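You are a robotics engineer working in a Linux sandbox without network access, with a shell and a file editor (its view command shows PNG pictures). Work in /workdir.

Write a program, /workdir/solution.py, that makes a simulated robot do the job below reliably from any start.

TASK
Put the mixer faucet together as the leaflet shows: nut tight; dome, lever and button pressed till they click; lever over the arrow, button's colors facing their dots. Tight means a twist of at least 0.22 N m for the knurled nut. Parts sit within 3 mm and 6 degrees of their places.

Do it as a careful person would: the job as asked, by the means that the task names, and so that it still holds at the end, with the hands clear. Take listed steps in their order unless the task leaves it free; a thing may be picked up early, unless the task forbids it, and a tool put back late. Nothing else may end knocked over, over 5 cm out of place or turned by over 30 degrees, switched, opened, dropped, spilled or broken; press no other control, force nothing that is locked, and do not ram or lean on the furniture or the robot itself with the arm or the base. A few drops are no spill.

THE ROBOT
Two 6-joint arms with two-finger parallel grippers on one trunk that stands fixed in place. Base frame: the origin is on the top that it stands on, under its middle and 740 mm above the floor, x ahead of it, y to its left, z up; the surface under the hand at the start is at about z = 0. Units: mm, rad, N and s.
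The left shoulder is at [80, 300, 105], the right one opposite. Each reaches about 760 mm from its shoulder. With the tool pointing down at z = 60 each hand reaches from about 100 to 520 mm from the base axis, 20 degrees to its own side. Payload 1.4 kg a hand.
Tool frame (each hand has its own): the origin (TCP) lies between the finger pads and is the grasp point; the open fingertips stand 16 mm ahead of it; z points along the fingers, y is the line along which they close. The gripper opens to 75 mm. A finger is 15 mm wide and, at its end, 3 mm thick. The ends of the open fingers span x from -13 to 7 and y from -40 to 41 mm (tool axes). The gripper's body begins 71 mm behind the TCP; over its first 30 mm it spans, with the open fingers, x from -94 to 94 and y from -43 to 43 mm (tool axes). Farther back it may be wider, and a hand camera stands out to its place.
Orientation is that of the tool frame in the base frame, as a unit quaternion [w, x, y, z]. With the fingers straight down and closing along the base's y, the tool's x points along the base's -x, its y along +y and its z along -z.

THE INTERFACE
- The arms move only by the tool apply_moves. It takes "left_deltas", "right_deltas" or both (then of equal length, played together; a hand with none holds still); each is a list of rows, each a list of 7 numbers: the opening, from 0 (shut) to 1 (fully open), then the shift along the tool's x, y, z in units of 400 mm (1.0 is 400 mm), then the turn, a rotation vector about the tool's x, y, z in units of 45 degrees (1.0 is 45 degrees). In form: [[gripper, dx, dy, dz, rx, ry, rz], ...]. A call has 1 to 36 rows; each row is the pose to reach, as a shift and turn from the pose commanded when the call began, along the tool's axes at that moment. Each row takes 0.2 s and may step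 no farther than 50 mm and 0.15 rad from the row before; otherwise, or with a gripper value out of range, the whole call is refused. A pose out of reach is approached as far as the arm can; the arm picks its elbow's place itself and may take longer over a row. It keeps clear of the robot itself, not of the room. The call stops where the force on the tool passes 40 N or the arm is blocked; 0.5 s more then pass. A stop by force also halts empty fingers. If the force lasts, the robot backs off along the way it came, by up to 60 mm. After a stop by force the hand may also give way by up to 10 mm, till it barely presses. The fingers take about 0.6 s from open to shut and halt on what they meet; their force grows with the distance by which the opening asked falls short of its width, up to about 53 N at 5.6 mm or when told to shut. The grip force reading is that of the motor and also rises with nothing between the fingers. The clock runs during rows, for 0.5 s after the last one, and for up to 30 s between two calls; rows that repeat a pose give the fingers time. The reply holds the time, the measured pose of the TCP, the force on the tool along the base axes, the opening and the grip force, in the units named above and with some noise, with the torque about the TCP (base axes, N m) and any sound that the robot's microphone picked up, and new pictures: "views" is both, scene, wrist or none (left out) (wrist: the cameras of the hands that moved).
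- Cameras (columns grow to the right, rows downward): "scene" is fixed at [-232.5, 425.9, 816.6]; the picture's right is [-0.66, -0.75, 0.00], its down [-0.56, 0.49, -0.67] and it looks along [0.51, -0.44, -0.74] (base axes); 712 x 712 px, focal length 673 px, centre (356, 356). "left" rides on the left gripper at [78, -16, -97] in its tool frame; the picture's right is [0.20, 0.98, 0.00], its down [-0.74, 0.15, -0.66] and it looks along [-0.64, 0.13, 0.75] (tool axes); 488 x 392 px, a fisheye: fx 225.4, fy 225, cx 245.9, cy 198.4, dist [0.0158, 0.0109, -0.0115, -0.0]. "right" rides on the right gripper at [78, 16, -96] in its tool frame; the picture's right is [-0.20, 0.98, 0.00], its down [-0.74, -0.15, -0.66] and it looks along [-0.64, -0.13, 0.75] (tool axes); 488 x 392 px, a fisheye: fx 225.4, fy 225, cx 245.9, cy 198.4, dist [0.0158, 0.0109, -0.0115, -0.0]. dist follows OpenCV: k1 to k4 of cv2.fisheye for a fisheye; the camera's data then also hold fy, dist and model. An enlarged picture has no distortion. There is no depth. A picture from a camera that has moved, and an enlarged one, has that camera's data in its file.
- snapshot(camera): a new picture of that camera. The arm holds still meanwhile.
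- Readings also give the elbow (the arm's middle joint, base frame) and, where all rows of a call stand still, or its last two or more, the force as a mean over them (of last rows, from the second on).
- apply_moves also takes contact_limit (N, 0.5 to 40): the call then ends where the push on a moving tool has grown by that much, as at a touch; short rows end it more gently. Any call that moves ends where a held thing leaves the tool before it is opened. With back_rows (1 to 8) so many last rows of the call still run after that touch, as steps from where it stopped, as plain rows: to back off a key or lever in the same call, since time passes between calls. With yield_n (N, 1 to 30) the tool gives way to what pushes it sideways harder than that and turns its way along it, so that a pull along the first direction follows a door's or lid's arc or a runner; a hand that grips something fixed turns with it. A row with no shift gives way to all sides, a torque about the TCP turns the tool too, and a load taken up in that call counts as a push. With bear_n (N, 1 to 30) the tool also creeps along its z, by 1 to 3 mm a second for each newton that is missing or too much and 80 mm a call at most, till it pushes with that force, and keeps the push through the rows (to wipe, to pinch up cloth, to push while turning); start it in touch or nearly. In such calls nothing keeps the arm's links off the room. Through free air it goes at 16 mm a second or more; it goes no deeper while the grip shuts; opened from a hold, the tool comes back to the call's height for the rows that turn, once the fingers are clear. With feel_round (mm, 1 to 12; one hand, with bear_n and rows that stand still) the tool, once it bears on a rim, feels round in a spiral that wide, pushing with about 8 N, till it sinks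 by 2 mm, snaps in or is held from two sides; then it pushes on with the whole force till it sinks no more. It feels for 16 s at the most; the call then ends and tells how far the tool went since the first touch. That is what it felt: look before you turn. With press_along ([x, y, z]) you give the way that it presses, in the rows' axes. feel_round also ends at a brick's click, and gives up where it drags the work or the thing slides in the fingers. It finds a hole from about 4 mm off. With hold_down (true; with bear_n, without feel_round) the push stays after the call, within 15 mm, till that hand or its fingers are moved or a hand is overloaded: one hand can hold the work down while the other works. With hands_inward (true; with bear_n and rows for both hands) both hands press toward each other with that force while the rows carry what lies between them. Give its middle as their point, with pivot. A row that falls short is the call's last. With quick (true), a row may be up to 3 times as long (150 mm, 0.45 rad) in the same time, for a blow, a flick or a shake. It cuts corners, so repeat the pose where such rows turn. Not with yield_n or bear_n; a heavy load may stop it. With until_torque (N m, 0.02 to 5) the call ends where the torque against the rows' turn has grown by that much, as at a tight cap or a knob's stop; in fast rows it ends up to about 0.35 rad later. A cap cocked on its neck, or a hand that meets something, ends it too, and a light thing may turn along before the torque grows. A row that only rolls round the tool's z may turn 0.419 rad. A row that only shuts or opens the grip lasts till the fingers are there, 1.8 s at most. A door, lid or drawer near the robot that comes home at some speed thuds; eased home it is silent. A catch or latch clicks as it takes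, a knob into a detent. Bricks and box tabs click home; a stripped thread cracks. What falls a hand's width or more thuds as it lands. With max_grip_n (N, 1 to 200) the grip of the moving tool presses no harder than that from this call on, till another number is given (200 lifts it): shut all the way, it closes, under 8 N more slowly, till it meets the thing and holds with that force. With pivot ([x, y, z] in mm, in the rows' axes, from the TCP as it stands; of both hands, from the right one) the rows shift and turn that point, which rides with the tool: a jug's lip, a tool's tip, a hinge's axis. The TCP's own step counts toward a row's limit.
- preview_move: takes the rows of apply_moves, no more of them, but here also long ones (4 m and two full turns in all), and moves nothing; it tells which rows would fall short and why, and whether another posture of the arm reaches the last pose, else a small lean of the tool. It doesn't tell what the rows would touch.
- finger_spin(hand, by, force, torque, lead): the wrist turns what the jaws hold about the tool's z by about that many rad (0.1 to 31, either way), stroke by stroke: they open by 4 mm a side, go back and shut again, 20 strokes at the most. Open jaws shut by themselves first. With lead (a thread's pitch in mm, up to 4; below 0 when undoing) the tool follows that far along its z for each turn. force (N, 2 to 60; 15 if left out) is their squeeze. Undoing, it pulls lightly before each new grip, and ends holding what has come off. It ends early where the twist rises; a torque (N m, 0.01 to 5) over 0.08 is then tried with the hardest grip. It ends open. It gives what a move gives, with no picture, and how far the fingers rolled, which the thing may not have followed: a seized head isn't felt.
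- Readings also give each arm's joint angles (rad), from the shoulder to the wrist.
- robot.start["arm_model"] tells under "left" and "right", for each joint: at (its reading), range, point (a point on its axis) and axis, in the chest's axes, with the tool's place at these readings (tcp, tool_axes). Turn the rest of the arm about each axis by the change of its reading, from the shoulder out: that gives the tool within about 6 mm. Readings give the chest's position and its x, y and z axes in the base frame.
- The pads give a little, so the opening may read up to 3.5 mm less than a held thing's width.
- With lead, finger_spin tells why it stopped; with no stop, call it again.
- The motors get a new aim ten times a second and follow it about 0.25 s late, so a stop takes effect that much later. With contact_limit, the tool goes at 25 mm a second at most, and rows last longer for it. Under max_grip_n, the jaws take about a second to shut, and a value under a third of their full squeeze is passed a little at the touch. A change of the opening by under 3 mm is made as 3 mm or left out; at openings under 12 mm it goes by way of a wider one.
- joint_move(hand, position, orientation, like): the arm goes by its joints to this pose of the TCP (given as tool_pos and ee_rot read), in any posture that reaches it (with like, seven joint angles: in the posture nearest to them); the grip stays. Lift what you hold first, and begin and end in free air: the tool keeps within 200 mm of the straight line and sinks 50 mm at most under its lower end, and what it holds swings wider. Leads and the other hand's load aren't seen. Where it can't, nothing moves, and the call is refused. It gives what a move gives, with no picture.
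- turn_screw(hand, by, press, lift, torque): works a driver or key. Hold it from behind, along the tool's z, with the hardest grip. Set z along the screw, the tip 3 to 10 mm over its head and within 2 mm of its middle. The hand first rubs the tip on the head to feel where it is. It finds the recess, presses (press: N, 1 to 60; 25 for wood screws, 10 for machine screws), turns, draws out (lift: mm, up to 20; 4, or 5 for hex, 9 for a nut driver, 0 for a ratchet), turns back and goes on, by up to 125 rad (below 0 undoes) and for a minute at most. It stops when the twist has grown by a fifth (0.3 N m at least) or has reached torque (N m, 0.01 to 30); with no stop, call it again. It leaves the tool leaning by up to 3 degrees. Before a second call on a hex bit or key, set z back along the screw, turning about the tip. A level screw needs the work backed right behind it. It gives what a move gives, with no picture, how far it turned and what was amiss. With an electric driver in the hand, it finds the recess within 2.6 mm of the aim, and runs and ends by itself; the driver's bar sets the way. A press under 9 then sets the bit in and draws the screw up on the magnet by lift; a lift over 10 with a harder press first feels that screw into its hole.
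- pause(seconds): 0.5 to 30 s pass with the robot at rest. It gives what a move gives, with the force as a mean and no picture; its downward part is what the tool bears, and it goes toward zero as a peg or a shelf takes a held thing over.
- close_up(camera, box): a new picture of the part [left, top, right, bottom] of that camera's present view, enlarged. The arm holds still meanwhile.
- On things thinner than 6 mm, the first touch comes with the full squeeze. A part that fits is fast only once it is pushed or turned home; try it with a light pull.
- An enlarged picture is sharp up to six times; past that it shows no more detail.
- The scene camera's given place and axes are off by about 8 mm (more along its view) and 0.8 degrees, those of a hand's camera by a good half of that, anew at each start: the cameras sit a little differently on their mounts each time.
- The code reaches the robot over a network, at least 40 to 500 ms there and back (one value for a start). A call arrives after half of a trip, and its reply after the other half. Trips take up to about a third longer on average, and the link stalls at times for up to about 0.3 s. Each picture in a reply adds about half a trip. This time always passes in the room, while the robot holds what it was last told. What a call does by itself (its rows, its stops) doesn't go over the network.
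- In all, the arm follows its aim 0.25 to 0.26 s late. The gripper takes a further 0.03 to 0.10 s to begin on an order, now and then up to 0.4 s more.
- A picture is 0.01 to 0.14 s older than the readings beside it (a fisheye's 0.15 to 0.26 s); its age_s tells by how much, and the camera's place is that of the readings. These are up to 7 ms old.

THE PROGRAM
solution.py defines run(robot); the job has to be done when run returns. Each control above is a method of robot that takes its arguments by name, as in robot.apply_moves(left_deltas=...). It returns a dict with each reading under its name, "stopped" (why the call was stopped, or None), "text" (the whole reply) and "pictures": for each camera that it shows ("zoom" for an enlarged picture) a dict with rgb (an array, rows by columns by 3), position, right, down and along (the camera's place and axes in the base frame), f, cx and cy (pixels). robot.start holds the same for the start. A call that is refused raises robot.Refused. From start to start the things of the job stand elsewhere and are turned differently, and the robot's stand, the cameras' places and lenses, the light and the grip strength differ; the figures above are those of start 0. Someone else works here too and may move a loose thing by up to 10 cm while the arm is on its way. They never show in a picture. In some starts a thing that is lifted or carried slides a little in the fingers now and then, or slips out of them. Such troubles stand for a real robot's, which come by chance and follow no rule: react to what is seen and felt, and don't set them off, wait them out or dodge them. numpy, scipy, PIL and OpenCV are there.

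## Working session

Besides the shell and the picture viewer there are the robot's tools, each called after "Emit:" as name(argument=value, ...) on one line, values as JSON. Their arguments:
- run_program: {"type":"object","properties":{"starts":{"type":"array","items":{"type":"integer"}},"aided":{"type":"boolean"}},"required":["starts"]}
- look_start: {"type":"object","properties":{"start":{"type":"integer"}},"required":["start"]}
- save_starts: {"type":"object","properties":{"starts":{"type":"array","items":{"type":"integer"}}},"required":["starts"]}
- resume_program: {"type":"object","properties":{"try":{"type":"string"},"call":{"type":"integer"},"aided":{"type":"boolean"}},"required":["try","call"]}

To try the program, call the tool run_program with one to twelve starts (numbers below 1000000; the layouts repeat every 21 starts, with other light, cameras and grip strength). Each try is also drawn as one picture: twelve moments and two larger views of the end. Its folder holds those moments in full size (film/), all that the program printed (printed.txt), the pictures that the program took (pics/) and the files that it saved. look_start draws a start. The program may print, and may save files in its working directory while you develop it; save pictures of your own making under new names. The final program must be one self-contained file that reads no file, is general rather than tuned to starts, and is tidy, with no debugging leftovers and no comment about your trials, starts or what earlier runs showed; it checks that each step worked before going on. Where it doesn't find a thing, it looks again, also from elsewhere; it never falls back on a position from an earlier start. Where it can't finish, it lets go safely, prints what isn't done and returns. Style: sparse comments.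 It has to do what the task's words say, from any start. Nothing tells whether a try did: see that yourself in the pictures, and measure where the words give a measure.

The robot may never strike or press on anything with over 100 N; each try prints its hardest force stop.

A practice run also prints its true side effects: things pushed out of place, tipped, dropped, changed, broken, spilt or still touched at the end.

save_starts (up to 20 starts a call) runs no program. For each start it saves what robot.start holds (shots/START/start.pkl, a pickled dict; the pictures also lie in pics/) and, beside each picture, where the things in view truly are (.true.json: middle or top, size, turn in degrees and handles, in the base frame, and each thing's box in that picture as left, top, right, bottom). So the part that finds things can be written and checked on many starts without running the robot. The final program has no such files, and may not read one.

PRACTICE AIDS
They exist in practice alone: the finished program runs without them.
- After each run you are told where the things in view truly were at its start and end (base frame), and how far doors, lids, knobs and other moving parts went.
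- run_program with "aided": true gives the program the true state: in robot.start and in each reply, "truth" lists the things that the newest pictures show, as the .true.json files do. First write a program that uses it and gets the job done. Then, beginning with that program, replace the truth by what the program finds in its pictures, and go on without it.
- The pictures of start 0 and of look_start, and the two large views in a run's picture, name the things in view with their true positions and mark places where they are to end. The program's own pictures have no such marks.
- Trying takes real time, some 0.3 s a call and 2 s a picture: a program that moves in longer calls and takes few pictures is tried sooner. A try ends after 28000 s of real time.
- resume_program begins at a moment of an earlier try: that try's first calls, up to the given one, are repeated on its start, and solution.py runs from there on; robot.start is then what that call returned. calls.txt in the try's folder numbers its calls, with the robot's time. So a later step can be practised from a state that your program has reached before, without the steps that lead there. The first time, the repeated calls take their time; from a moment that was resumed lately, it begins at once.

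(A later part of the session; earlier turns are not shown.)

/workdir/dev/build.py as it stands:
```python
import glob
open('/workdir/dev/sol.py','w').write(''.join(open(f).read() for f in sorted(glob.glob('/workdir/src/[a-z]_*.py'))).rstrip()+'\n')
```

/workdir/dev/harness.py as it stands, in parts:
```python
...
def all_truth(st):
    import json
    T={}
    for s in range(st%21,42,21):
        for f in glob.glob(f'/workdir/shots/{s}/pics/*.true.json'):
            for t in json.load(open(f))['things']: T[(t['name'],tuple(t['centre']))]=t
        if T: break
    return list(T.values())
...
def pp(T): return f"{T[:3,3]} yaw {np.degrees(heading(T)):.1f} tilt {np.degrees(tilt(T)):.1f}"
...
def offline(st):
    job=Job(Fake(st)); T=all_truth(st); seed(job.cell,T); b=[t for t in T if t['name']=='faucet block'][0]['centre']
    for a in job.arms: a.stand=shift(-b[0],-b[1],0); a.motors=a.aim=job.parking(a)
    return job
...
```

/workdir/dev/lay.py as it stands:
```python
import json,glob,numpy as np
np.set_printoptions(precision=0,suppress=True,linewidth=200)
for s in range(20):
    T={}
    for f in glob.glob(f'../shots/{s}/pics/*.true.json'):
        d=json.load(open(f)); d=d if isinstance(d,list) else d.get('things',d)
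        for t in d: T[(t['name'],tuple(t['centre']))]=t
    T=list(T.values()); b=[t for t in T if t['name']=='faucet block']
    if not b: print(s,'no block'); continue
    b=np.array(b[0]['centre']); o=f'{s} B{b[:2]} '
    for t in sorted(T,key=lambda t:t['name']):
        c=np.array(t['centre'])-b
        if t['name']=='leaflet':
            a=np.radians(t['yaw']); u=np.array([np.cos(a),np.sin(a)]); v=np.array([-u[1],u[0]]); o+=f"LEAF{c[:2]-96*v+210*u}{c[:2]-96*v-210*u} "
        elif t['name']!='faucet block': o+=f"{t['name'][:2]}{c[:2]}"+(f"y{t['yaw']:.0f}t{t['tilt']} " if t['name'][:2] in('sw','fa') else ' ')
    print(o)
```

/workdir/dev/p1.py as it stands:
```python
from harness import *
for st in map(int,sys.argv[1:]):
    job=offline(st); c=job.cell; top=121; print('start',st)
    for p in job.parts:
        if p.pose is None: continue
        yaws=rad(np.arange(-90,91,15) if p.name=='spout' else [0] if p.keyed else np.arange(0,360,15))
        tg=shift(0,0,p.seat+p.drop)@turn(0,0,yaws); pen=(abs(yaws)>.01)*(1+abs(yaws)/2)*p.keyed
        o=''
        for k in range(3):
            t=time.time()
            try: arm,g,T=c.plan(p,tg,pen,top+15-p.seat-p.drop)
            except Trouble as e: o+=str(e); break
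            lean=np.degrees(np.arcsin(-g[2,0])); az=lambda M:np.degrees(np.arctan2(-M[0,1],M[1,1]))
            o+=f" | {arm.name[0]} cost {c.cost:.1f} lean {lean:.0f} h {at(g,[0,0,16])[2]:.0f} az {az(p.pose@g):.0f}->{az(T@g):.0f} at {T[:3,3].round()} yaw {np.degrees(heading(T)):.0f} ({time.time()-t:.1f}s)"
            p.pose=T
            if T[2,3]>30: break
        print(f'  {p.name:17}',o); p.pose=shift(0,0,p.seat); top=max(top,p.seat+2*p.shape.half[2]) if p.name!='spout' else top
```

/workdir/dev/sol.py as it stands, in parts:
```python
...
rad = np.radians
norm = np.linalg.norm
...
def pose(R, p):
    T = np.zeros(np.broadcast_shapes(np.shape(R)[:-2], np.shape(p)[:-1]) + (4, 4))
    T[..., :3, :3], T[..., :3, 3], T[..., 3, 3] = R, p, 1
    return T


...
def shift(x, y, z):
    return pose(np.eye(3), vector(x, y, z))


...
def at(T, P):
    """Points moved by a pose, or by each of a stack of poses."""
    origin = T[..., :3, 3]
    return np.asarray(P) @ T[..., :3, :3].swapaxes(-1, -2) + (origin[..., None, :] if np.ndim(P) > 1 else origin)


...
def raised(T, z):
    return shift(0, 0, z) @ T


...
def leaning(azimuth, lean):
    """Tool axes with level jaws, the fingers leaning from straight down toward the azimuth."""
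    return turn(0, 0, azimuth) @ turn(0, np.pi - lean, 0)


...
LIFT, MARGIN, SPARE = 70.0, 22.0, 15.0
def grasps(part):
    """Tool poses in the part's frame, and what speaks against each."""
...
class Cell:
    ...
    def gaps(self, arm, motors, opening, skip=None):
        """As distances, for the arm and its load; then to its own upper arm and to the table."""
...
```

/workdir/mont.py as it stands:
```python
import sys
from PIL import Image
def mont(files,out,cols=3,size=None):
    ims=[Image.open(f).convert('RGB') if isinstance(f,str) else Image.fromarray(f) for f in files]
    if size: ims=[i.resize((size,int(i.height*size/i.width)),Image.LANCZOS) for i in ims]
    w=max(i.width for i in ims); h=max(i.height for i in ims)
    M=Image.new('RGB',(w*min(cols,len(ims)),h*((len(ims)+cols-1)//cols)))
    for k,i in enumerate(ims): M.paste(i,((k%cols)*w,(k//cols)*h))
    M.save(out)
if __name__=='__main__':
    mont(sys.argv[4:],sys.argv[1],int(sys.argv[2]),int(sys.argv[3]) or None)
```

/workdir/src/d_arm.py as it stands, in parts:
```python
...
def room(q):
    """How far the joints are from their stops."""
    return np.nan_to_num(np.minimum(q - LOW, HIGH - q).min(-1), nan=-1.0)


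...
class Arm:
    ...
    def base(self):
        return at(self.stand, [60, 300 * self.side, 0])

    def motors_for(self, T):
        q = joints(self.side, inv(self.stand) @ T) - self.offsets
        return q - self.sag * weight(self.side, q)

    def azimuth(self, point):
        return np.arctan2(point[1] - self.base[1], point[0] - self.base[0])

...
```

View /workdir/start0/pics/000_scene.png

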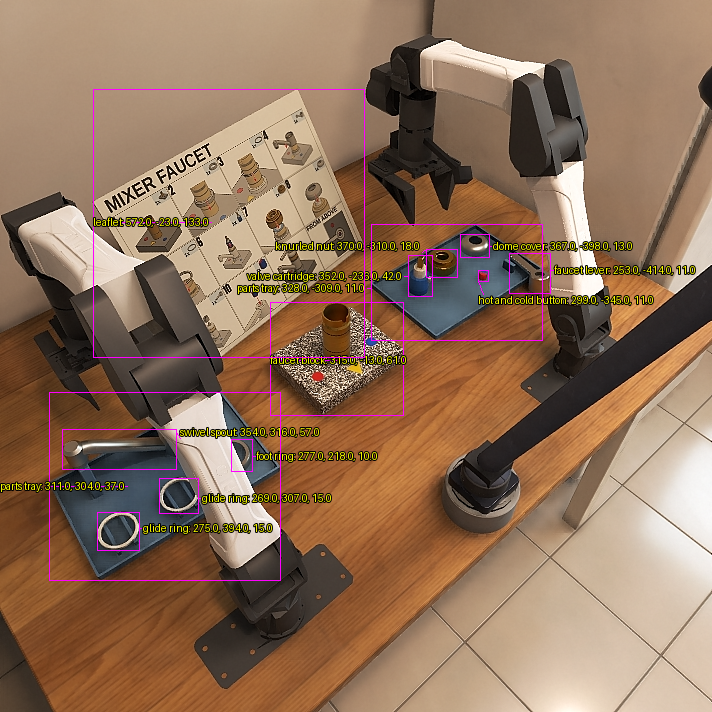

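```bash
cd /workdir; python3 mont.py pics/m.png 5 380 runs/011_start0/v_0*.jpg; sed -n 150,400p runs/011*/printed.txt | grep -v "joints allow" | cut -c1-200; cd dev; python3 lay.py 2>/dev/null | head -60 | cut -c1-260
```

```text
  block (array([0.08, 0.01, 0.04]), array([ 0.06, -0.09,  0.02]), array([ -0.1 ,  -0.12, 121.04]))
  settle [ 0.89 -0.65 -0.24] 10 calls [ -0.89   0.65 124.24] yaw -30.0 tilt 0.3 [-0.05 -0.5  -0.61 -0.38  0.07 -0.35]
== CKPT call 135 t=249.2 real=316 wait=277 pics=30 at entry spout
   z 119.0 None [  0.76  -2.96 124.61] yaw -30.1 tilt 0.5 [ 0.  -0.1 -1.9]
   z 111.0 None [  1.03  -2.51 120.92] yaw -30.0 tilt 1.1 [-0.1 -1.4  3.5]
   z 103.0 None [  0.91  -2.62 120.84] yaw -30.1 tilt 1.7 [ 0.3 -0.2  7.3]
   z 95.0 None [  1.08  -2.87 120.58] yaw -30.1 tilt 2.9 [-2.   1.9  8.7]
   z 87.0 None [  2.34  -2.96 119.63] yaw -30.2 tilt 3.9 [-1.5  1.2 10. ]
   z 79.0 None [  2.51  -3.32 118.95] yaw -30.1 tilt 4.5 [-4.   1.  14.1]
   z 71.0 None [  2.82  -3.67 118.61] yaw -30.4 tilt 5.5 [-4.5  2.  16.4]
   z 63.0 None [ 11.16  -8.69 118.45] yaw -30.4 tilt 7.8 [-4.7  2.4 16.1]
   z 55.0 None [ 17.2  -11.85 116.56] yaw -30.0 tilt 9.4 [-4.2  2.5 18. ]
   z 47.0 None [ 23.04 -15.2  115.02] yaw -29.8 tilt 11.2 [-3.2  2.6 18.1]
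   z 45.5 None [ 23.19 -15.35 115.03] yaw -29.9 tilt 11.3 [-4.5  2.3 19.8]
   f 5 None [ 23.29 -15.37 111.59] yaw -30.0 tilt 10.9 [-4.   2.4 22. ]
   f 10 None [ 22.74 -13.94 107.35] yaw -30.2 tilt 10.4 [-3.2  3.  24.9]
   f 15 None [ 23.81 -13.82 104.77] yaw -30.4 tilt 10.4 [-3.   3.8 27.4]
  seat #8 spout: [-1.11 -4.7  41.53] yaw -37.6 tilt 3.1 score 0.29
== CKPT call 154 t=269.8 real=351 wait=311 pics=31 done spout
upper glide ring left 0.9716114532284794 [  0.    0.  102.5] yaw -90.0 tilt 0.0
  pre #9 upper glide ring: [-46.26 321.92  13.19] yaw -4.0 tilt 0.5 score 0.89
  grasp miss [0.54 0.36 0.38] width 49.2 [ 0.4 -1.4  1.9]
  hand #10 upper glide ring: [  0.27   1.14 139.45] yaw -89.3 tilt 2.1 score 0.56
   moved in hand [ 1.27 -0.91 -0.45] [-2.35  0.08 -0.  ]
  block (array([-1.18,  0.12, -0.64]), array([ 0.06,  0.11, -0.14]), array([ -0.95,  -0.01, 120.36]))
  settle [ 0.87 -0.74  0.3 ] 10 calls [ -0.87   0.74 123.7 ] yaw -90.1 tilt 0.1 [ 0.16  0.17  0.22 -0.35 -0.06  0.18]
== CKPT call 175 t=304.0 real=397 wait=352 pics=33 at entry upper glide ring
   z 119.0 None [  0.1   -1.37 121.6 ] yaw -90.2 tilt 0.4 [0.1 0.3 0.3]
   z 111.0 None [ -0.62  -0.79 112.77] yaw -90.1 tilt 0.1 [-1.   1.1 -0.8]
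   z 103.0 None [ -0.48  -0.69 106.38] yaw -90.1 tilt 0.1 [ 0.5 -0.1  0. ]
   z 102.5 None [ -0.48  -0.59 106.28] yaw -90.1 tilt 0.1 [ 0.  -0.4  0.7]
  seat #11 upper glide ring: [  1.99  -1.2  107.7 ] yaw -90.0 tilt 4.5 score 0.37
== CKPT call 183 t=313.4 real=410 wait=364 pics=34 done upper glide ring
cartridge left 4.824028635855944 [ 0.  0. 85.] yaw 0.0 tilt 0.0
  pre #12 cartridge: [  37.86 -221.46    2.41] yaw 24.5 tilt 0.4 score 0.84
  grasp miss [ 0.8  -0.53  1.73] width 20.4 [ 1.1 -3.1  0.4]
  hand #13 cartridge: [ -0.12  -9.17 135.15] yaw 0.2 tilt 4.1 score 0.58
   moved in hand [  0.5  -11.06   3.83] [-0.49  2.8  -0.48]
  block (array([ 0.42,  0.92, -0.24]), array([0.01, 0.03, 0.15]), array([  0.48,   0.89, 120.76]))
  settle [0.11 0.06 0.8 ] 9 calls [ -0.11  -0.06 123.2 ] yaw 0.1 tilt 0.5 [-0.14 -0.71  0.14 -1.35 -0.7   0.47]
== CKPT call 205 t=343.3 real=448 wait=400 pics=36 at entry cartridge
   z 119.0 None [  1.56  -1.42 120.92] yaw 0.2 tilt 0.0 [ 1.2 -1.  -0.2]
   z 111.0 None [  0.88  -1.23 113.08] yaw -0.0 tilt 0.3 [-0.3 -1.7 -0.3]
   z 103.0 None [  0.59  -1.05 104.85] yaw 0.1 tilt 0.4 [ 0.  -1.9 -0.2]
   z 95.0 None [ 0.11 -0.82 97.25] yaw 0.0 tilt 0.3 [ 0.5 -1.2  1.3]
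   z 87.0 None [-0.09 -1.41 92.17] yaw 0.0 tilt 0.3 [1.  0.5 2.4]
   z 85.0 None [ 0.19 -1.4  92.16] yaw 0.0 tilt 0.4 [0.3 0.1 3.9]
   f 5 None [ 0.52 -0.81 91.24] yaw 0.3 tilt 0.7 [0.  0.  6.2]
   f 10 None [ 0.19  0.08 90.09] yaw 0.4 tilt 0.5 [ 0.2  0.5 11.3]
   f 15 None [-1.05  0.95 87.46] yaw 0.5 tilt 0.7 [ 1.1 -0.8 12.9]
  seat #14 cartridge: [ 0.83 -0.61 91.48] yaw 1.3 tilt 1.1 score 0.45
== CKPT call 219 t=358.7 real=473 wait=424 pics=37 done cartridge
0 B[315. -13.] do[  52. -385.] fa[ -62. -401.]y70t11 fo[-38. 231.] gl[-40. 407.] gl[-46. 320.] ho[ -16. -332.] kn[  55. -297.] LEAF[ 199. -233.][126. 180.] pa[ -4. 317.] pa[  13. -296.] sw[ 39. 329.]y176t0 va[  37. -223.] 
1 B[ 315. -113.] do[  47. -373.] fa[ -72. -337.]y55t2 fo[-39. 207.] gl[-42. 383.] gl[-40. 295.] ho[ -68. -409.] kn[  60. -269.] LEAF[ 180. -300.][143. 119.] pa[  2. 296.] pa[   5. -285.] sw[ 44. 313.]y-179t0 va[  17. -189.] 
2 B[ 315. -163.] do[  39. -360.] fa[ -57. -284.]y-23t8 fo[-21. 240.] gl[-27. 416.] gl[-158.  469.] ho[-124. -287.] kn[  42. -272.] pa[ 18. 330.] pa[   0. -271.] sw[ 70. 313.]y-81t30 va[  24. -160.] 
3 B[ 315. -113.] do[  58. -376.] fa[ -37. -338.]y0t0 fo[-68. 473.] gl[-54. 350.] gl[-61. 262.] ho[ -89. -334.] kn[  24. -281.] LEAF[ 153. -160.][145. 260.] pa[-19. 259.] pa[   5. -285.] sw[ 59. 345.]y155t32 va[   6. -182.] 
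4 B[315.  87.] do[  53. -373.] fa[ -80. -224.]y-125t17 fo[-138.  309.] gl[-21. 348.] gl[-23. 260.] ho[-204. -267.] kn[  48. -285.] LEAF[ 131. -147.][131. 273.] pa[ 19. 259.] pa[   6. -288.] sw[ 61. 273.]y178t0 va[  18. -203.] 
5 B[315. -13.] do[  61. -387.] fa[ -42. -358.]y-70t10 gl[-21. 393.] gl[-22. 305.] ho[-142. -214.] kn[  42. -264.] LEAF[ 187. -300.][107. 112.] pa[ 20. 305.] pa[   5. -285.] sw[ 62. 320.]y180t0 va[ -13. -176.] 
6 B[ 315. -113.] do[  64. -375.] fa[ -69. -368.]y76t2 fo[-194.  204.] gl[-22. 396.] gl[-22. 308.] ho[-120. -270.] kn[  59. -287.] LEAF[ 144. -143.][152. 277.] pa[ 20. 309.] pa[  17. -289.] sw[126. 402.]y123t80 va[   1. -209.] 
7 B[ 315. -113.] do[  27. -357.] fa[ -92. -301.]y59t11 fo[-145.  197.] gl[-37. 373.] gl[-37. 285.] ho[ -78. -376.] kn[  31. -270.] pa[  5. 285.] pa[ -11. -268.] sw[ 82. 357.]y-40t29 va[   6. -186.] 
8 B[315.  87.] do[  71. -405.] fa[ -29. -358.]y2t0 fo[-167.  392.] gl[-18. 396.] gl[-24. 309.] ho[ -60. -247.] kn[  54. -303.] LEAF[ 131. -252.][153. 168.] pa[  12. -304.] pa[ 18. 306.] pa[115. 323.] sw[ 61. 318.]y176t0 va[  23. -238.] 
9 B[ 315. -113.] do[  47. -373.] fa[ -37. -338.]y0t0 fo[-90. 469.] gl[-37. 373.] gl[-37. 285.] ho[-117. -261.] kn[  47. -285.] pa[  5. 285.] pa[   5. -285.] sw[ 49. 197.]y1t32 va[  22. -209.] 
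10 B[ 315. -113.] do[   7. -359.] fa[ -86. -337.]y23t7 fo[-178.  312.] gl[-37. 373.] gl[-37. 285.] ho[ -19. -187.] kn[   4. -264.] LEAF[ 139. -271.][161. 149.] pa[  5. 285.] pa[  10. -285.] sw[ 26. 165.]y65t32 va[  57. -200.] 
11 B[ 315. -163.] do[  54. -424.] fa[-139. -394.]y7t14 fo[-124.  401.] gl[-33. 348.] gl[-32. 260.] ho[ -88. -268.] kn[  59. -336.] LEAF[134. -93.][171. 326.] pa[  17. -333.] pa[ 10. 261.] sw[ 52. 277.]y-179t0 va[  22. -252.] 
12 B[ 315. -113.] do[  80. -405.] fa[ -52. -405.]y-33t17 fo[-154.  210.] gl[-18. 363.] gl[-21. 275.] ho[ -55. -321.] kn[  62. -319.] LEAF[ 153. -212.][167. 208.] pa[ 21. 274.] pa[  21. -328.] sw[ 63. 287.]y178t0 va[  24. -251.] 
13 B[ 315. -113.] do[  36. -371.] fa[ -63. -268.]y-106t12 fo[-202.  189.] gl[-18. 365.] gl[-23. 277.] ho[ -77. -342.] kn[  36. -283.] LEAF[ 174. -201.][145. 218.] pa[ 19. 275.] pa[  -6. -283.] sw[ 62. 288.]y177t0 va[  -5. -200.] 
14 B[315.  87.] do[  55. -402.] fa[-193. -178.]y-140t14 fo[-109.  307.] gl[-56. 382.] gl[-30. 298.] ho[-173. -265.] kn[  55. -298.] LEAF[ 177. -184.][148. 235.] pa[ 10. 311.] pa[  13. -295.] sw[ 65. 335.]y-171t31 va[  -1. -248.] 
15 B[ 315. -113.] do[  81. -407.] fa[ -15. -383.]y8t0 fo[-127.  353.] gl[-17. 349.] gl[-24. 261.] ho[-117. -234.] kn[  61. -319.] LEAF[ 157. -215.][165. 205.] pa[ 18. 258.] pa[  19. -325.] sw[ 61. 270.]y175t0 va[  11. -229.] 
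16 B[265. -63.] do[  33. -356.] fa[ -99. -355.]y63t2 fo[-106.  210.] gl[-43. 376.] gl[-38. 288.] ho[ -24. -252.] kn[  41. -282.] LEAF[ 111. -113.][169. 303.] pa[  4. 290.] pa[  -1. -278.] sw[ 46. 315.]y-178t0 va[  36. -200.] 
17 B[ 315. -113.] do[  58. -386.] fa[ -57. -373.]y-155t10 fo[-184.  337.] gl[-20. 359.] gl[-23. 271.] ho[-101. -239.] kn[  61. -298.] LEAF[ 156. -259.][142. 161.] pa[  19. -297.] pa[ 19. 270.] sw[ 67. 216.]y8t27 va[  16. -196.] 
18 B[ 315. -113.] do[  47. -373.] fa[-103. -307.]y96t8 fo[-131.  242.] gl[-34. 325.] gl[-29. 237.] ho[ -64. -429.] kn[  47. -285.] LEAF[ 121. -126.][179. 290.] pa[   5. -285.] pa[ 12. 240.] sw[ 54. 258.]y-177t0 va[  13. -170.] 
19 B[ 315. -113.] do[  56. -350.] fa[ -25. -339.]y24t0 fo[-168.  184.] gl[-34. 383.] gl[-31. 295.] ho[ -88. -232.] kn[  63. -262.] LEAF[132. -91.][118. 329.] pa[  21. -259.] pa[ 11. 296.] sw[ 52. 313.]y-178t0 va[  21. -182.] 
```

View /workdir/pics/m.png

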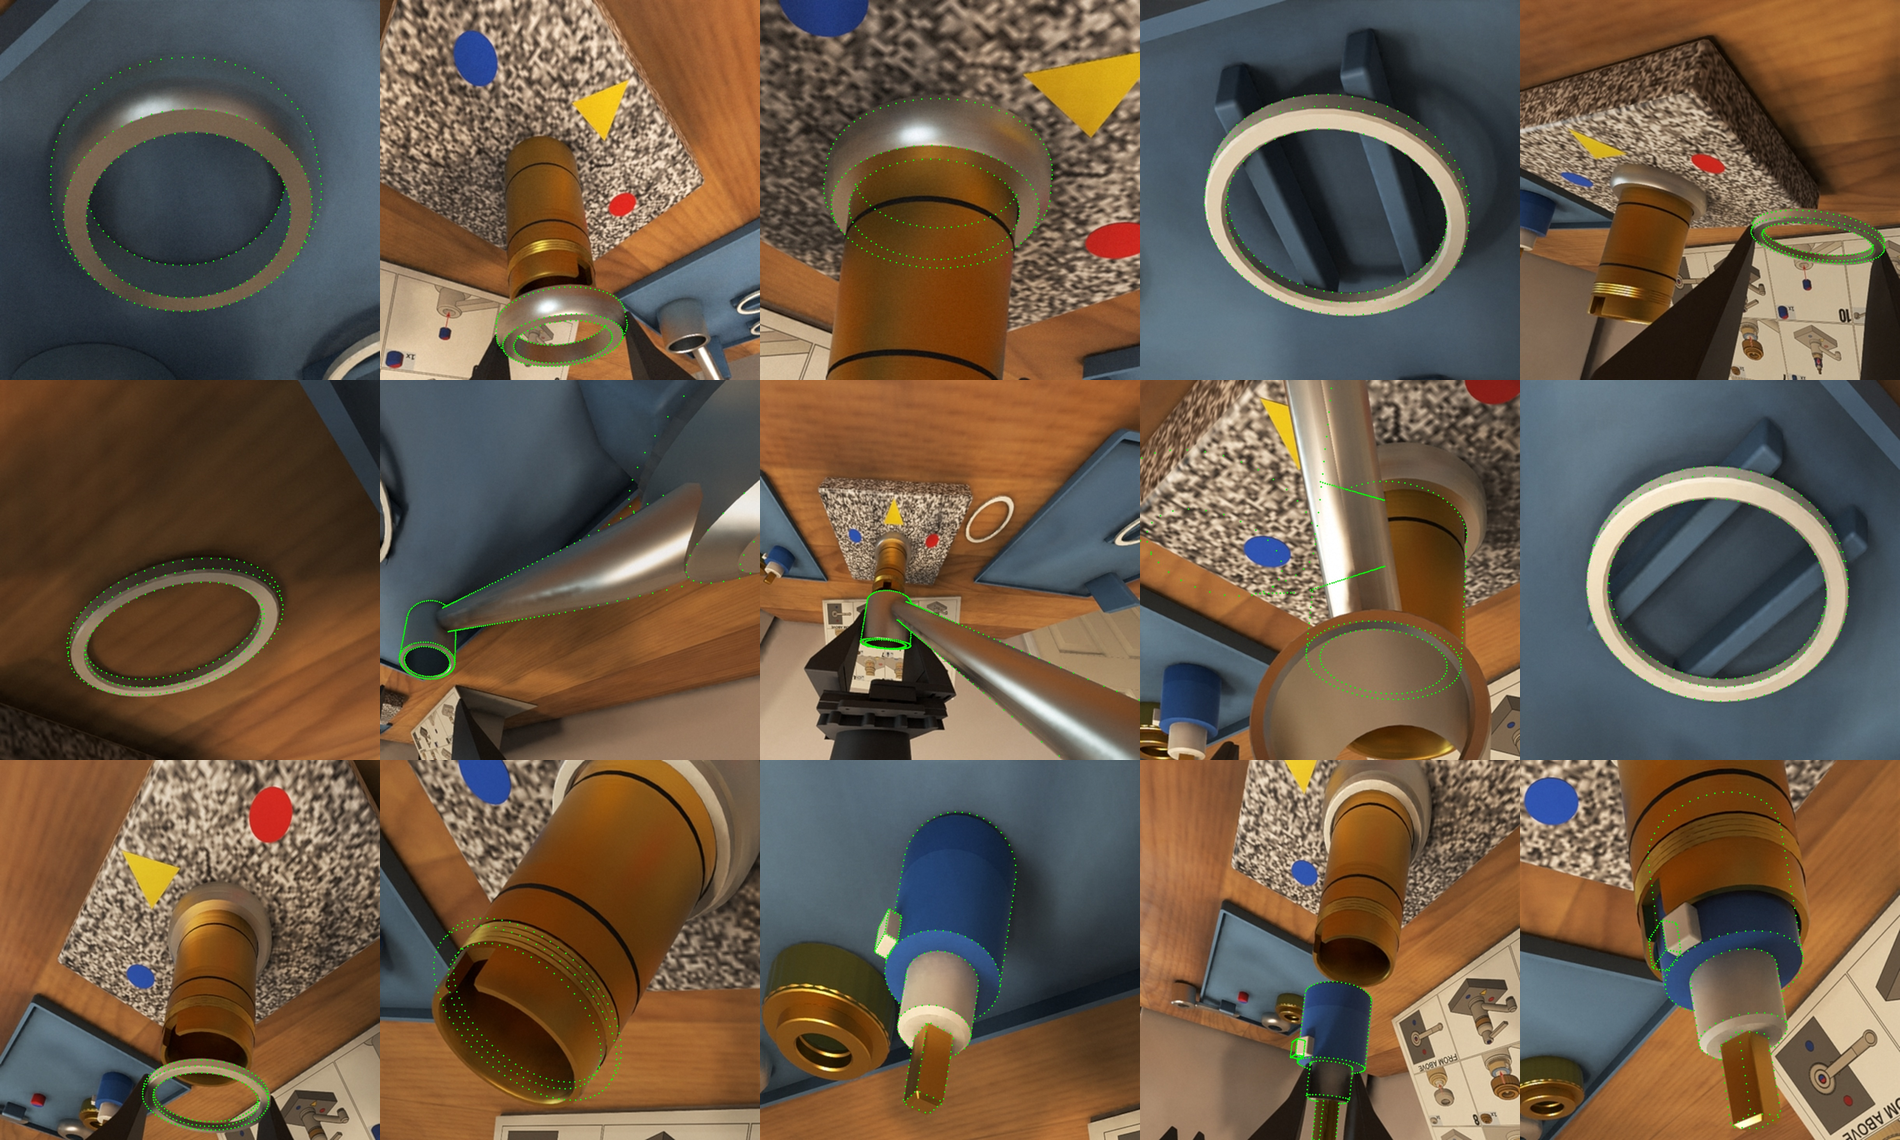

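```bash
cd /workdir/dev; python3 build.py; cat > p3.py <<'E'
from harness import *
for st in (0,1,2,4,16):
    job=offline(st); c=job.cell
    print('start',st)
    for a in job.arms:
        for z in (115,135,165,190):
            az=rad(np.arange(-180,181,10)); T=shift(0,0,z)@leaning(a.azimuth([0,0])+az,0*az); r=room(a.motors_for(T))
            ok=np.degrees(az[r>0.03]); print('  ',a.name,z,round(norm(a.base[:2])),(ok.min().round(),ok.max().round(),r.max().round(2)) if len(ok) else None)
E
python3 p3.py; python3 p1.py 0 2
```

```text
start 0
   left 115 404 (np.float64(-120.0), np.float64(120.0), np.float64(0.15))
   left 135 404 (np.float64(-120.0), np.float64(120.0), np.float64(0.06))
   left 165 404 None
   left 190 404 None
   right 115 384 (np.float64(-120.0), np.float64(120.0), np.float64(0.18))
   right 135 384 (np.float64(-120.0), np.float64(120.0), np.float64(0.1))
   right 165 384 None
   right 190 384 None
start 1
   left 115 485 None
   left 135 485 None
   left 165 485 None
   left 190 485 None
   right 115 316 (np.float64(-120.0), np.float64(120.0), np.float64(0.25))
   right 135 316 (np.float64(-120.0), np.float64(120.0), np.float64(0.17))
   right 165 316 (np.float64(-120.0), np.float64(120.0), np.float64(0.06))
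   right 190 316 None
start 2
   left 115 529 None
   left 135 529 None
   left 165 529 None
   left 190 529 None
   right 115 289 (np.float64(-120.0), np.float64(120.0), np.float64(0.26))
   right 135 289 (np.float64(-120.0), np.float64(120.0), np.float64(0.18))
   right 165 289 (np.float64(-120.0), np.float64(120.0), np.float64(0.06))
   right 190 289 None
start 4
   left 115 332 (np.float64(-120.0), np.float64(120.0), np.float64(0.24))
   left 135 332 (np.float64(-120.0), np.float64(120.0), np.float64(0.16))
   left 165 332 (np.float64(-120.0), np.float64(120.0), np.float64(0.05))
   left 190 332 None
   right 115 463 None
   right 135 463 None
   right 165 463 None
   right 190 463 None
start 16
   left 115 417 (np.float64(-120.0), np.float64(120.0), np.float64(0.12))
   left 135 417 (np.float64(-120.0), np.float64(120.0), np.float64(0.05))
   left 165 417 None
   left 190 417 None
   right 115 313 (np.float64(-120.0), np.float64(120.0), np.float64(0.25))
   right 135 313 (np.float64(-120.0), np.float64(120.0), np.float64(0.17))
   right 165 313 (np.float64(-120.0), np.float64(120.0), np.float64(0.06))
   right 190 313 None
start 0
  foot ring          | r cost 1.1 lean 29 h 3 az 62->55 at [ 0.  0. 53.] yaw -15 (0.7s)
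  lower glide ring   | l cost 1.1 lean 29 h -1 az -34->-45 at [ 0.  0. 57.] yaw -15 (1.0s)
  spout              | l cost 2.2 lean 36 h 18 az -74->20 at [ 0.  0. 46.] yaw 0 (1.6s)
  upper glide ring   | l cost 1.0 lean 22 h -2 az 26->-45 at [  0.   0. 102.] yaw -75 (1.1s)
  cartridge          | r cost 3.7 lean 22 h 41 az 64->40 at [ 0.  0. 85.] yaw 0 (0.4s)
  nut                | r cost 0.8 lean 29 h 7 az -2->45 at [  0.   0. 107.] yaw 45 (0.4s)
  dome               | r cost 1.2 lean 29 h 3 az -42->50 at [  0.   0. 126.] yaw 90 (0.3s)
  lever              | r cost 3.1 lean 15 h 9 az -20->160 at [ -95. -120.    4.] yaw -20 (1.4s) | r cost 1.0 lean 29 h 10 az -1->20 at [  0.   0. 141.] yaw 0 (0.4s)
  button             | r cost 1.7 lean 29 h 5 az 57->30 at [  0.   0. 173.] yaw 0 (0.3s)
start 2
  foot ring          | r cost 1.3 lean 29 h 3 az 42->25 at [ 0.  0. 53.] yaw -15 (0.9s)
  lower glide ring   | l cost 1.2 lean 29 h -1 az 32->-60 at [ 0.  0. 57.] yaw -90 (1.2s)
  spout              | r cost 3.1 lean 29 h 39 az -8->-20 at [ 0.  0. 46.] yaw 0 (1.3s)
  upper glide ring  no hand can get hold of the upper glide ring
  cartridge          | r cost 3.9 lean 22 h 41 az -57->70 at [ 0.  0. 85.] yaw 0 (0.4s)
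  nut                | r cost 0.7 lean 22 h 6 az -2->30 at [  0.   0. 107.] yaw 30 (0.4s)
  dome               | r cost 1.1 lean 22 h 3 az -42->35 at [  0.   0. 126.] yaw 75 (0.3s)
  lever              | r cost 1.3 lean 29 h 10 az 47->-20 at [  0.   0. 141.] yaw 0 (0.2s)
  button             | r cost 2.0 lean 29 h 5 az -129->60 at [  0.   0. 173.] yaw 0 (0.3s)
```

```bash
cd /workdir/dev; cat > p4.py <<'E'
from harness import *
job=offline(2); c=job.cell; p=job.parts[3]; print(pp(p.pose), [t for t in all_truth(2) if t['name']=='glide ring'])
grips,dis=grasps(p); a=job.arms[0]; rises=np.array([0,12,35,LIFT])
tools=p.pose@grips; motors=a.motors_for(raised(tools[:,None],rises)); slack=room(motors).min(-1)
tips = at(tools, np.array(list(itertools.product((-6, 6), (-p.width / 2, p.width / 2), [16]))))
print((slack>0.06).sum(), tips[slack>0.06][...,2].min(-1).round(1))
ok=(slack>0.03)&(tips[...,2].min(-1)>-1.5)
g=c.gaps(a,motors[ok],p.width+SPARE,p).min(1)
for G,T,s in zip(g,tools[ok],slack[ok]):
    if G[1:].min()>-8: print(np.degrees(np.arcsin(np.hypot(*T[:2,2]))).round(),np.degrees(np.arctan2(T[1,2],T[0,2])).round(),np.degrees(np.arctan2(-T[0,1],T[1,1])).round(),s.round(2),G.round())
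E
python3 p4.py
```

```text
[-158.    468.99    0.75] yaw 65.0 tilt 0.0 [{'name': 'glide ring', 'centre': [288.0, 253.0, 15.0], 'size': [50.0, 50.0, 4.0], 'yaw': -88.0, 'tilt': 0, 'foot_top_z': [13.0, 17.0], 'box': [188, -31, 262, 31]}, {'name': 'glide ring', 'centre': [157.0, 306.0, 2.0], 'size': [50.0, 50.0, 4.0], 'yaw': -25.0, 'tilt': 0, 'foot_top_z': [0.0, 4.0]}]
455 [-3.2 -3.2 -3.2 -3.2 -3.2 -3.2 -3.2 -3.2 -3.2 -3.2  0.2  0.2  0.2  0.2  0.2  0.2  0.2  0.2  0.2  0.2 -3.2 -3.2 -3.2 -3.2 -3.2 -3.2 -3.2 -3.2 -3.2  0.2  0.2  0.2  0.2  0.2  0.2  0.2  0.2
  0.2 -3.2 -3.2 -3.2 -3.2 -3.2 -3.2 -3.2 -3.2 -3.2  0.2  0.2  0.2  0.2  0.2  0.2  0.2  0.2 -3.2 -3.2 -3.2 -3.2 -3.2 -3.2 -3.2 -3.2  0.2  0.2  0.2  0.2  0.2  0.2  0.2  0.2 -3.2 -3.2 -3.2
 -3.2 -3.2 -3.2 -3.2  0.2  0.2  0.2  0.2  0.2  0.2  0.2 -3.2 -3.2 -3.2 -3.2 -3.2 -3.2 -3.2  0.2  0.2  0.2  0.2  0.2  0.2 -3.2 -3.2 -3.2 -3.2 -3.2 -3.2  0.2  0.2  0.2  0.2  0.2  0.2 -3.2
 -3.2 -3.2 -3.2 -3.2 -3.2 -3.2 -3.2 -3.2 -3.2  0.2  0.2  0.2  0.2  0.2  0.2 -3.2 -3.2 -3.2 -3.2 -3.2 -3.2 -3.2  0.2  0.2  0.2  0.2  0.2  0.2  0.2 -3.2 -3.2 -3.2 -3.2 -3.2 -3.2 -3.2 -3.2
  0.2  0.2  0.2  0.2  0.2  0.2  0.2 -3.2 -3.2 -3.2 -3.2 -3.2 -3.2 -3.2 -3.2  0.2  0.2  0.2  0.2  0.2  0.2  0.2  0.2 -3.2 -3.2 -3.2 -3.2 -3.2 -3.2 -3.2 -3.2 -3.2  0.2  0.2  0.2  0.2  0.2
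  0.2  0.2  0.2  0.2 -3.2 -3.2 -3.2 -3.2 -3.2 -3.2 -3.2 -3.2 -3.2  0.2  0.2  0.2  0.2  0.2  0.2  0.2  0.2  0.2 -3.2 -3.2 -3.2 -3.2 -3.2 -3.2 -3.2 -3.2 -3.2 -3.2  0.2  0.2  0.2  0.2  0.2
  0.2  0.2  0.2  0.2  0.2 -3.2 -3.2 -3.2 -3.2 -3.2 -3.2 -3.2 -3.2 -3.2 -3.2  0.2  0.2  0.2  0.2  0.2  0.2  0.2  0.2  0.2  0.2 -3.2 -3.2 -3.2 -3.2 -3.2 -3.2 -3.2 -3.2 -3.2 -3.2 -3.2  0.2
  0.2  0.2  0.2  0.2  0.2  0.2  0.2  0.2  0.2  0.2 -3.2 -3.2 -3.2 -3.2 -3.2 -3.2 -3.2 -3.2 -3.2 -3.2 -3.2  0.2  0.2  0.2  0.2  0.2  0.2  0.2  0.2  0.2  0.2 -3.2 -3.2 -3.2 -3.2 -3.2 -3.2
 -3.2 -3.2 -3.2 -3.2 -3.2  0.2  0.2  0.2  0.2  0.2  0.2  0.2  0.2  0.2  0.2 -3.2 -3.2 -3.2 -3.2 -3.2 -3.2 -3.2 -3.2 -3.2 -3.2  0.2  0.2  0.2  0.2  0.2  0.2  0.2  0.2  0.2  0.2  0.2 -3.2
 -3.2 -3.2 -3.2 -3.2 -3.2 -3.2 -3.2 -3.2  0.2  0.2  0.2  0.2  0.2  0.2  0.2  0.2  0.2  0.2 -3.2 -3.2 -3.2 -3.2 -3.2 -3.2 -3.2 -3.2 -3.2 -3.2 -3.2  0.2  0.2  0.2  0.2  0.2  0.2  0.2  0.2
  0.2  0.2 -3.2 -3.2 -3.2 -3.2 -3.2 -3.2 -3.2 -3.2 -3.2 -3.2 -3.2  0.2  0.2  0.2  0.2  0.2  0.2  0.2  0.2  0.2  0.2 -3.2 -3.2 -3.2 -3.2 -3.2 -3.2 -3.2 -3.2 -3.2 -3.2 -3.2  0.2  0.2  0.2
  0.2  0.2  0.2  0.2  0.2  0.2  0.2 -3.2 -3.2 -3.2 -3.2 -3.2 -3.2 -3.2 -3.2 -3.2 -3.2 -3.2  0.2  0.2  0.2  0.2  0.2  0.2  0.2  0.2  0.2  0.2 -3.2 -3.2 -3.2 -3.2 -3.2 -3.2 -3.2 -3.2 -3.2
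 -3.2  0.2  0.2  0.2  0.2  0.2  0.2  0.2  0.2  0.2  0.2]
34.0 -115.0 65.0 0.09 [30. 30. 12. 30. 30. 30. 30. 30. 30. 30. 30. 30. 30. 30. 30. 30. 30. 30. -4.  8.]
27.0 -115.0 65.0 0.11 [30. 30. 12. 30. 30. 30. 30. 30. 30. 30. 30. 30. 30. 30. 30. 30. 30. 30. -4.  8.]
20.0 -115.0 65.0 0.14 [30. 30. 13. 30. 30. 30. 30. 30. 30. 30. 30. 30. 30. 30. 30. 30. 30. 30. -5.  8.]
13.0 -115.0 65.0 0.16 [30. 30. 12. 30. 30. 30. 30. 30. 30. 30. 30. 30. 30. 30. 30. 30. 30. 30. -5.  8.]
20.0 115.0 -65.0 0.14 [30. 30. 11. 30. 30. 30. 30. 30. 26. 30. 30. 27. 30. 30. 30. 30. 30. 30. -7.  8.]
13.0 115.0 -65.0 0.16 [30. 30.  5. 30. 30. 30. 30. 30. 30. 30. 30. 30. 30. 30. 30. 30. 30. 30. -8.  8.]
13.0 125.0 -55.0 0.16 [30. 30. 14. 30. 30. 30. 30. 30. 30. 30. 30. 30. 30. 30. 30. 30. 30. 30. -7.  8.]
6.0 125.0 -55.0 0.18 [30. 30.  8. 30. 30. 30. 30. 30. 30. 30. 30. 30. 30. 30. 30. 30. 30. 30. -8.  8.]
34.0 165.0 -15.0 0.05 [30. 30. 30. 30. 30. 30. 30. 30.  3. 30. 30.  1. 30. 30. 30. 30. 30. 30. -6.  8.]
34.0 175.0 -5.0 0.05 [30. 30. 30. 30. 30. 30. 30. 30. -0. 30. 30.  1. 30. 30. 30. 30. 30. 30. -4.  8.]
34.0 -175.0 5.0 0.04 [30. 30. 30. 30. 30. 30. 30. 30.  4. 30. 30.  1. 30. 30. 30. 30. 30. 30. -3.  8.]
34.0 -165.0 15.0 0.05 [30. 30. 30. 30. 30. 30. 30. 30.  4. 30. 30.  2. 30. 30. 30. 30. 30. 30. -2.  8.]
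34.0 -155.0 25.0 0.05 [30. 30. 30. 30. 30. 30. 30. 30.  3. 30. 30. 22. 30. 30. 30. 30. 30. 30. -2.  8.]
34.0 -145.0 35.0 0.06 [30. 30. 26. 30. 30. 30. 30. 30.  8. 30. 30. 30. 30. 30. 30. 30. 30. 30. -2.  8.]
6.0 -145.0 35.0 0.2 [30. 30. 12. 30. 30. 30. 30. 30. 30. 30. 30. 30. 30. 30. 30. 30. 30. 30. -8.  8.]
34.0 -135.0 45.0 0.07 [30. 30. 20. 30. 30. 30. 30. 30. 21. 30. 30. 30. 30. 30. 30. 30. 30. 30.  1.  8.]
27.0 -135.0 45.0 0.1 [30. 30. 20. 30. 30. 30. 30. 30. 23. 30. 30. 30. 30. 30. 30. 30. 30. 30. -3.  8.]
20.0 -135.0 45.0 0.13 [30. 30. 21. 30. 30. 30. 30. 30. 26. 30. 30. 30. 30. 30. 30. 30. 30. 30. -3.  8.]
13.0 -135.0 45.0 0.17 [30. 30. 21. 30. 30. 30. 30. 30. 30. 30. 30. 30. 30. 30. 30. 30. 30. 30.  1.  8.]
6.0 -135.0 45.0 0.2 [30. 30. 20. 30. 30. 30. 30. 30. 30. 30. 30. 30. 30. 30. 30. 30. 30. 30.  0.  8.]
1.0 45.0 45.0 0.22 [30. 30. 15. 30. 30. 30. 30. 30. 30. 30. 30. 30. 30. 30. 30. 30. 30. 30. -6.  8.]
34.0 -125.0 55.0 0.08 [30. 30. 16. 30. 30. 30. 30. 30. 30. 30. 30. 30. 30. 30. 30. 30. 30. 30.  5.  8.]
27.0 -125.0 55.0 0.11 [30. 30. 16. 30. 30. 30. 30. 30. 30. 30. 30. 30. 30. 30. 30. 30. 30. 30.  2.  8.]
20.0 -125.0 55.0 0.14 [30. 30. 16. 30. 30. 30. 30. 30. 30. 30. 30. 30. 30. 30. 30. 30. 30. 30.  1.  8.]
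13.0 -125.0 55.0 0.16 [30. 30. 16. 30. 30. 30. 30. 30. 30. 30. 30. 30. 30. 30. 30. 30. 30. 30.  1.  8.]
6.0 -125.0 55.0 0.19 [30. 30. 14. 30. 30. 30. 30. 30. 30. 30. 30. 30. 30. 30. 30. 30. 30. 30. -3.  8.]
```

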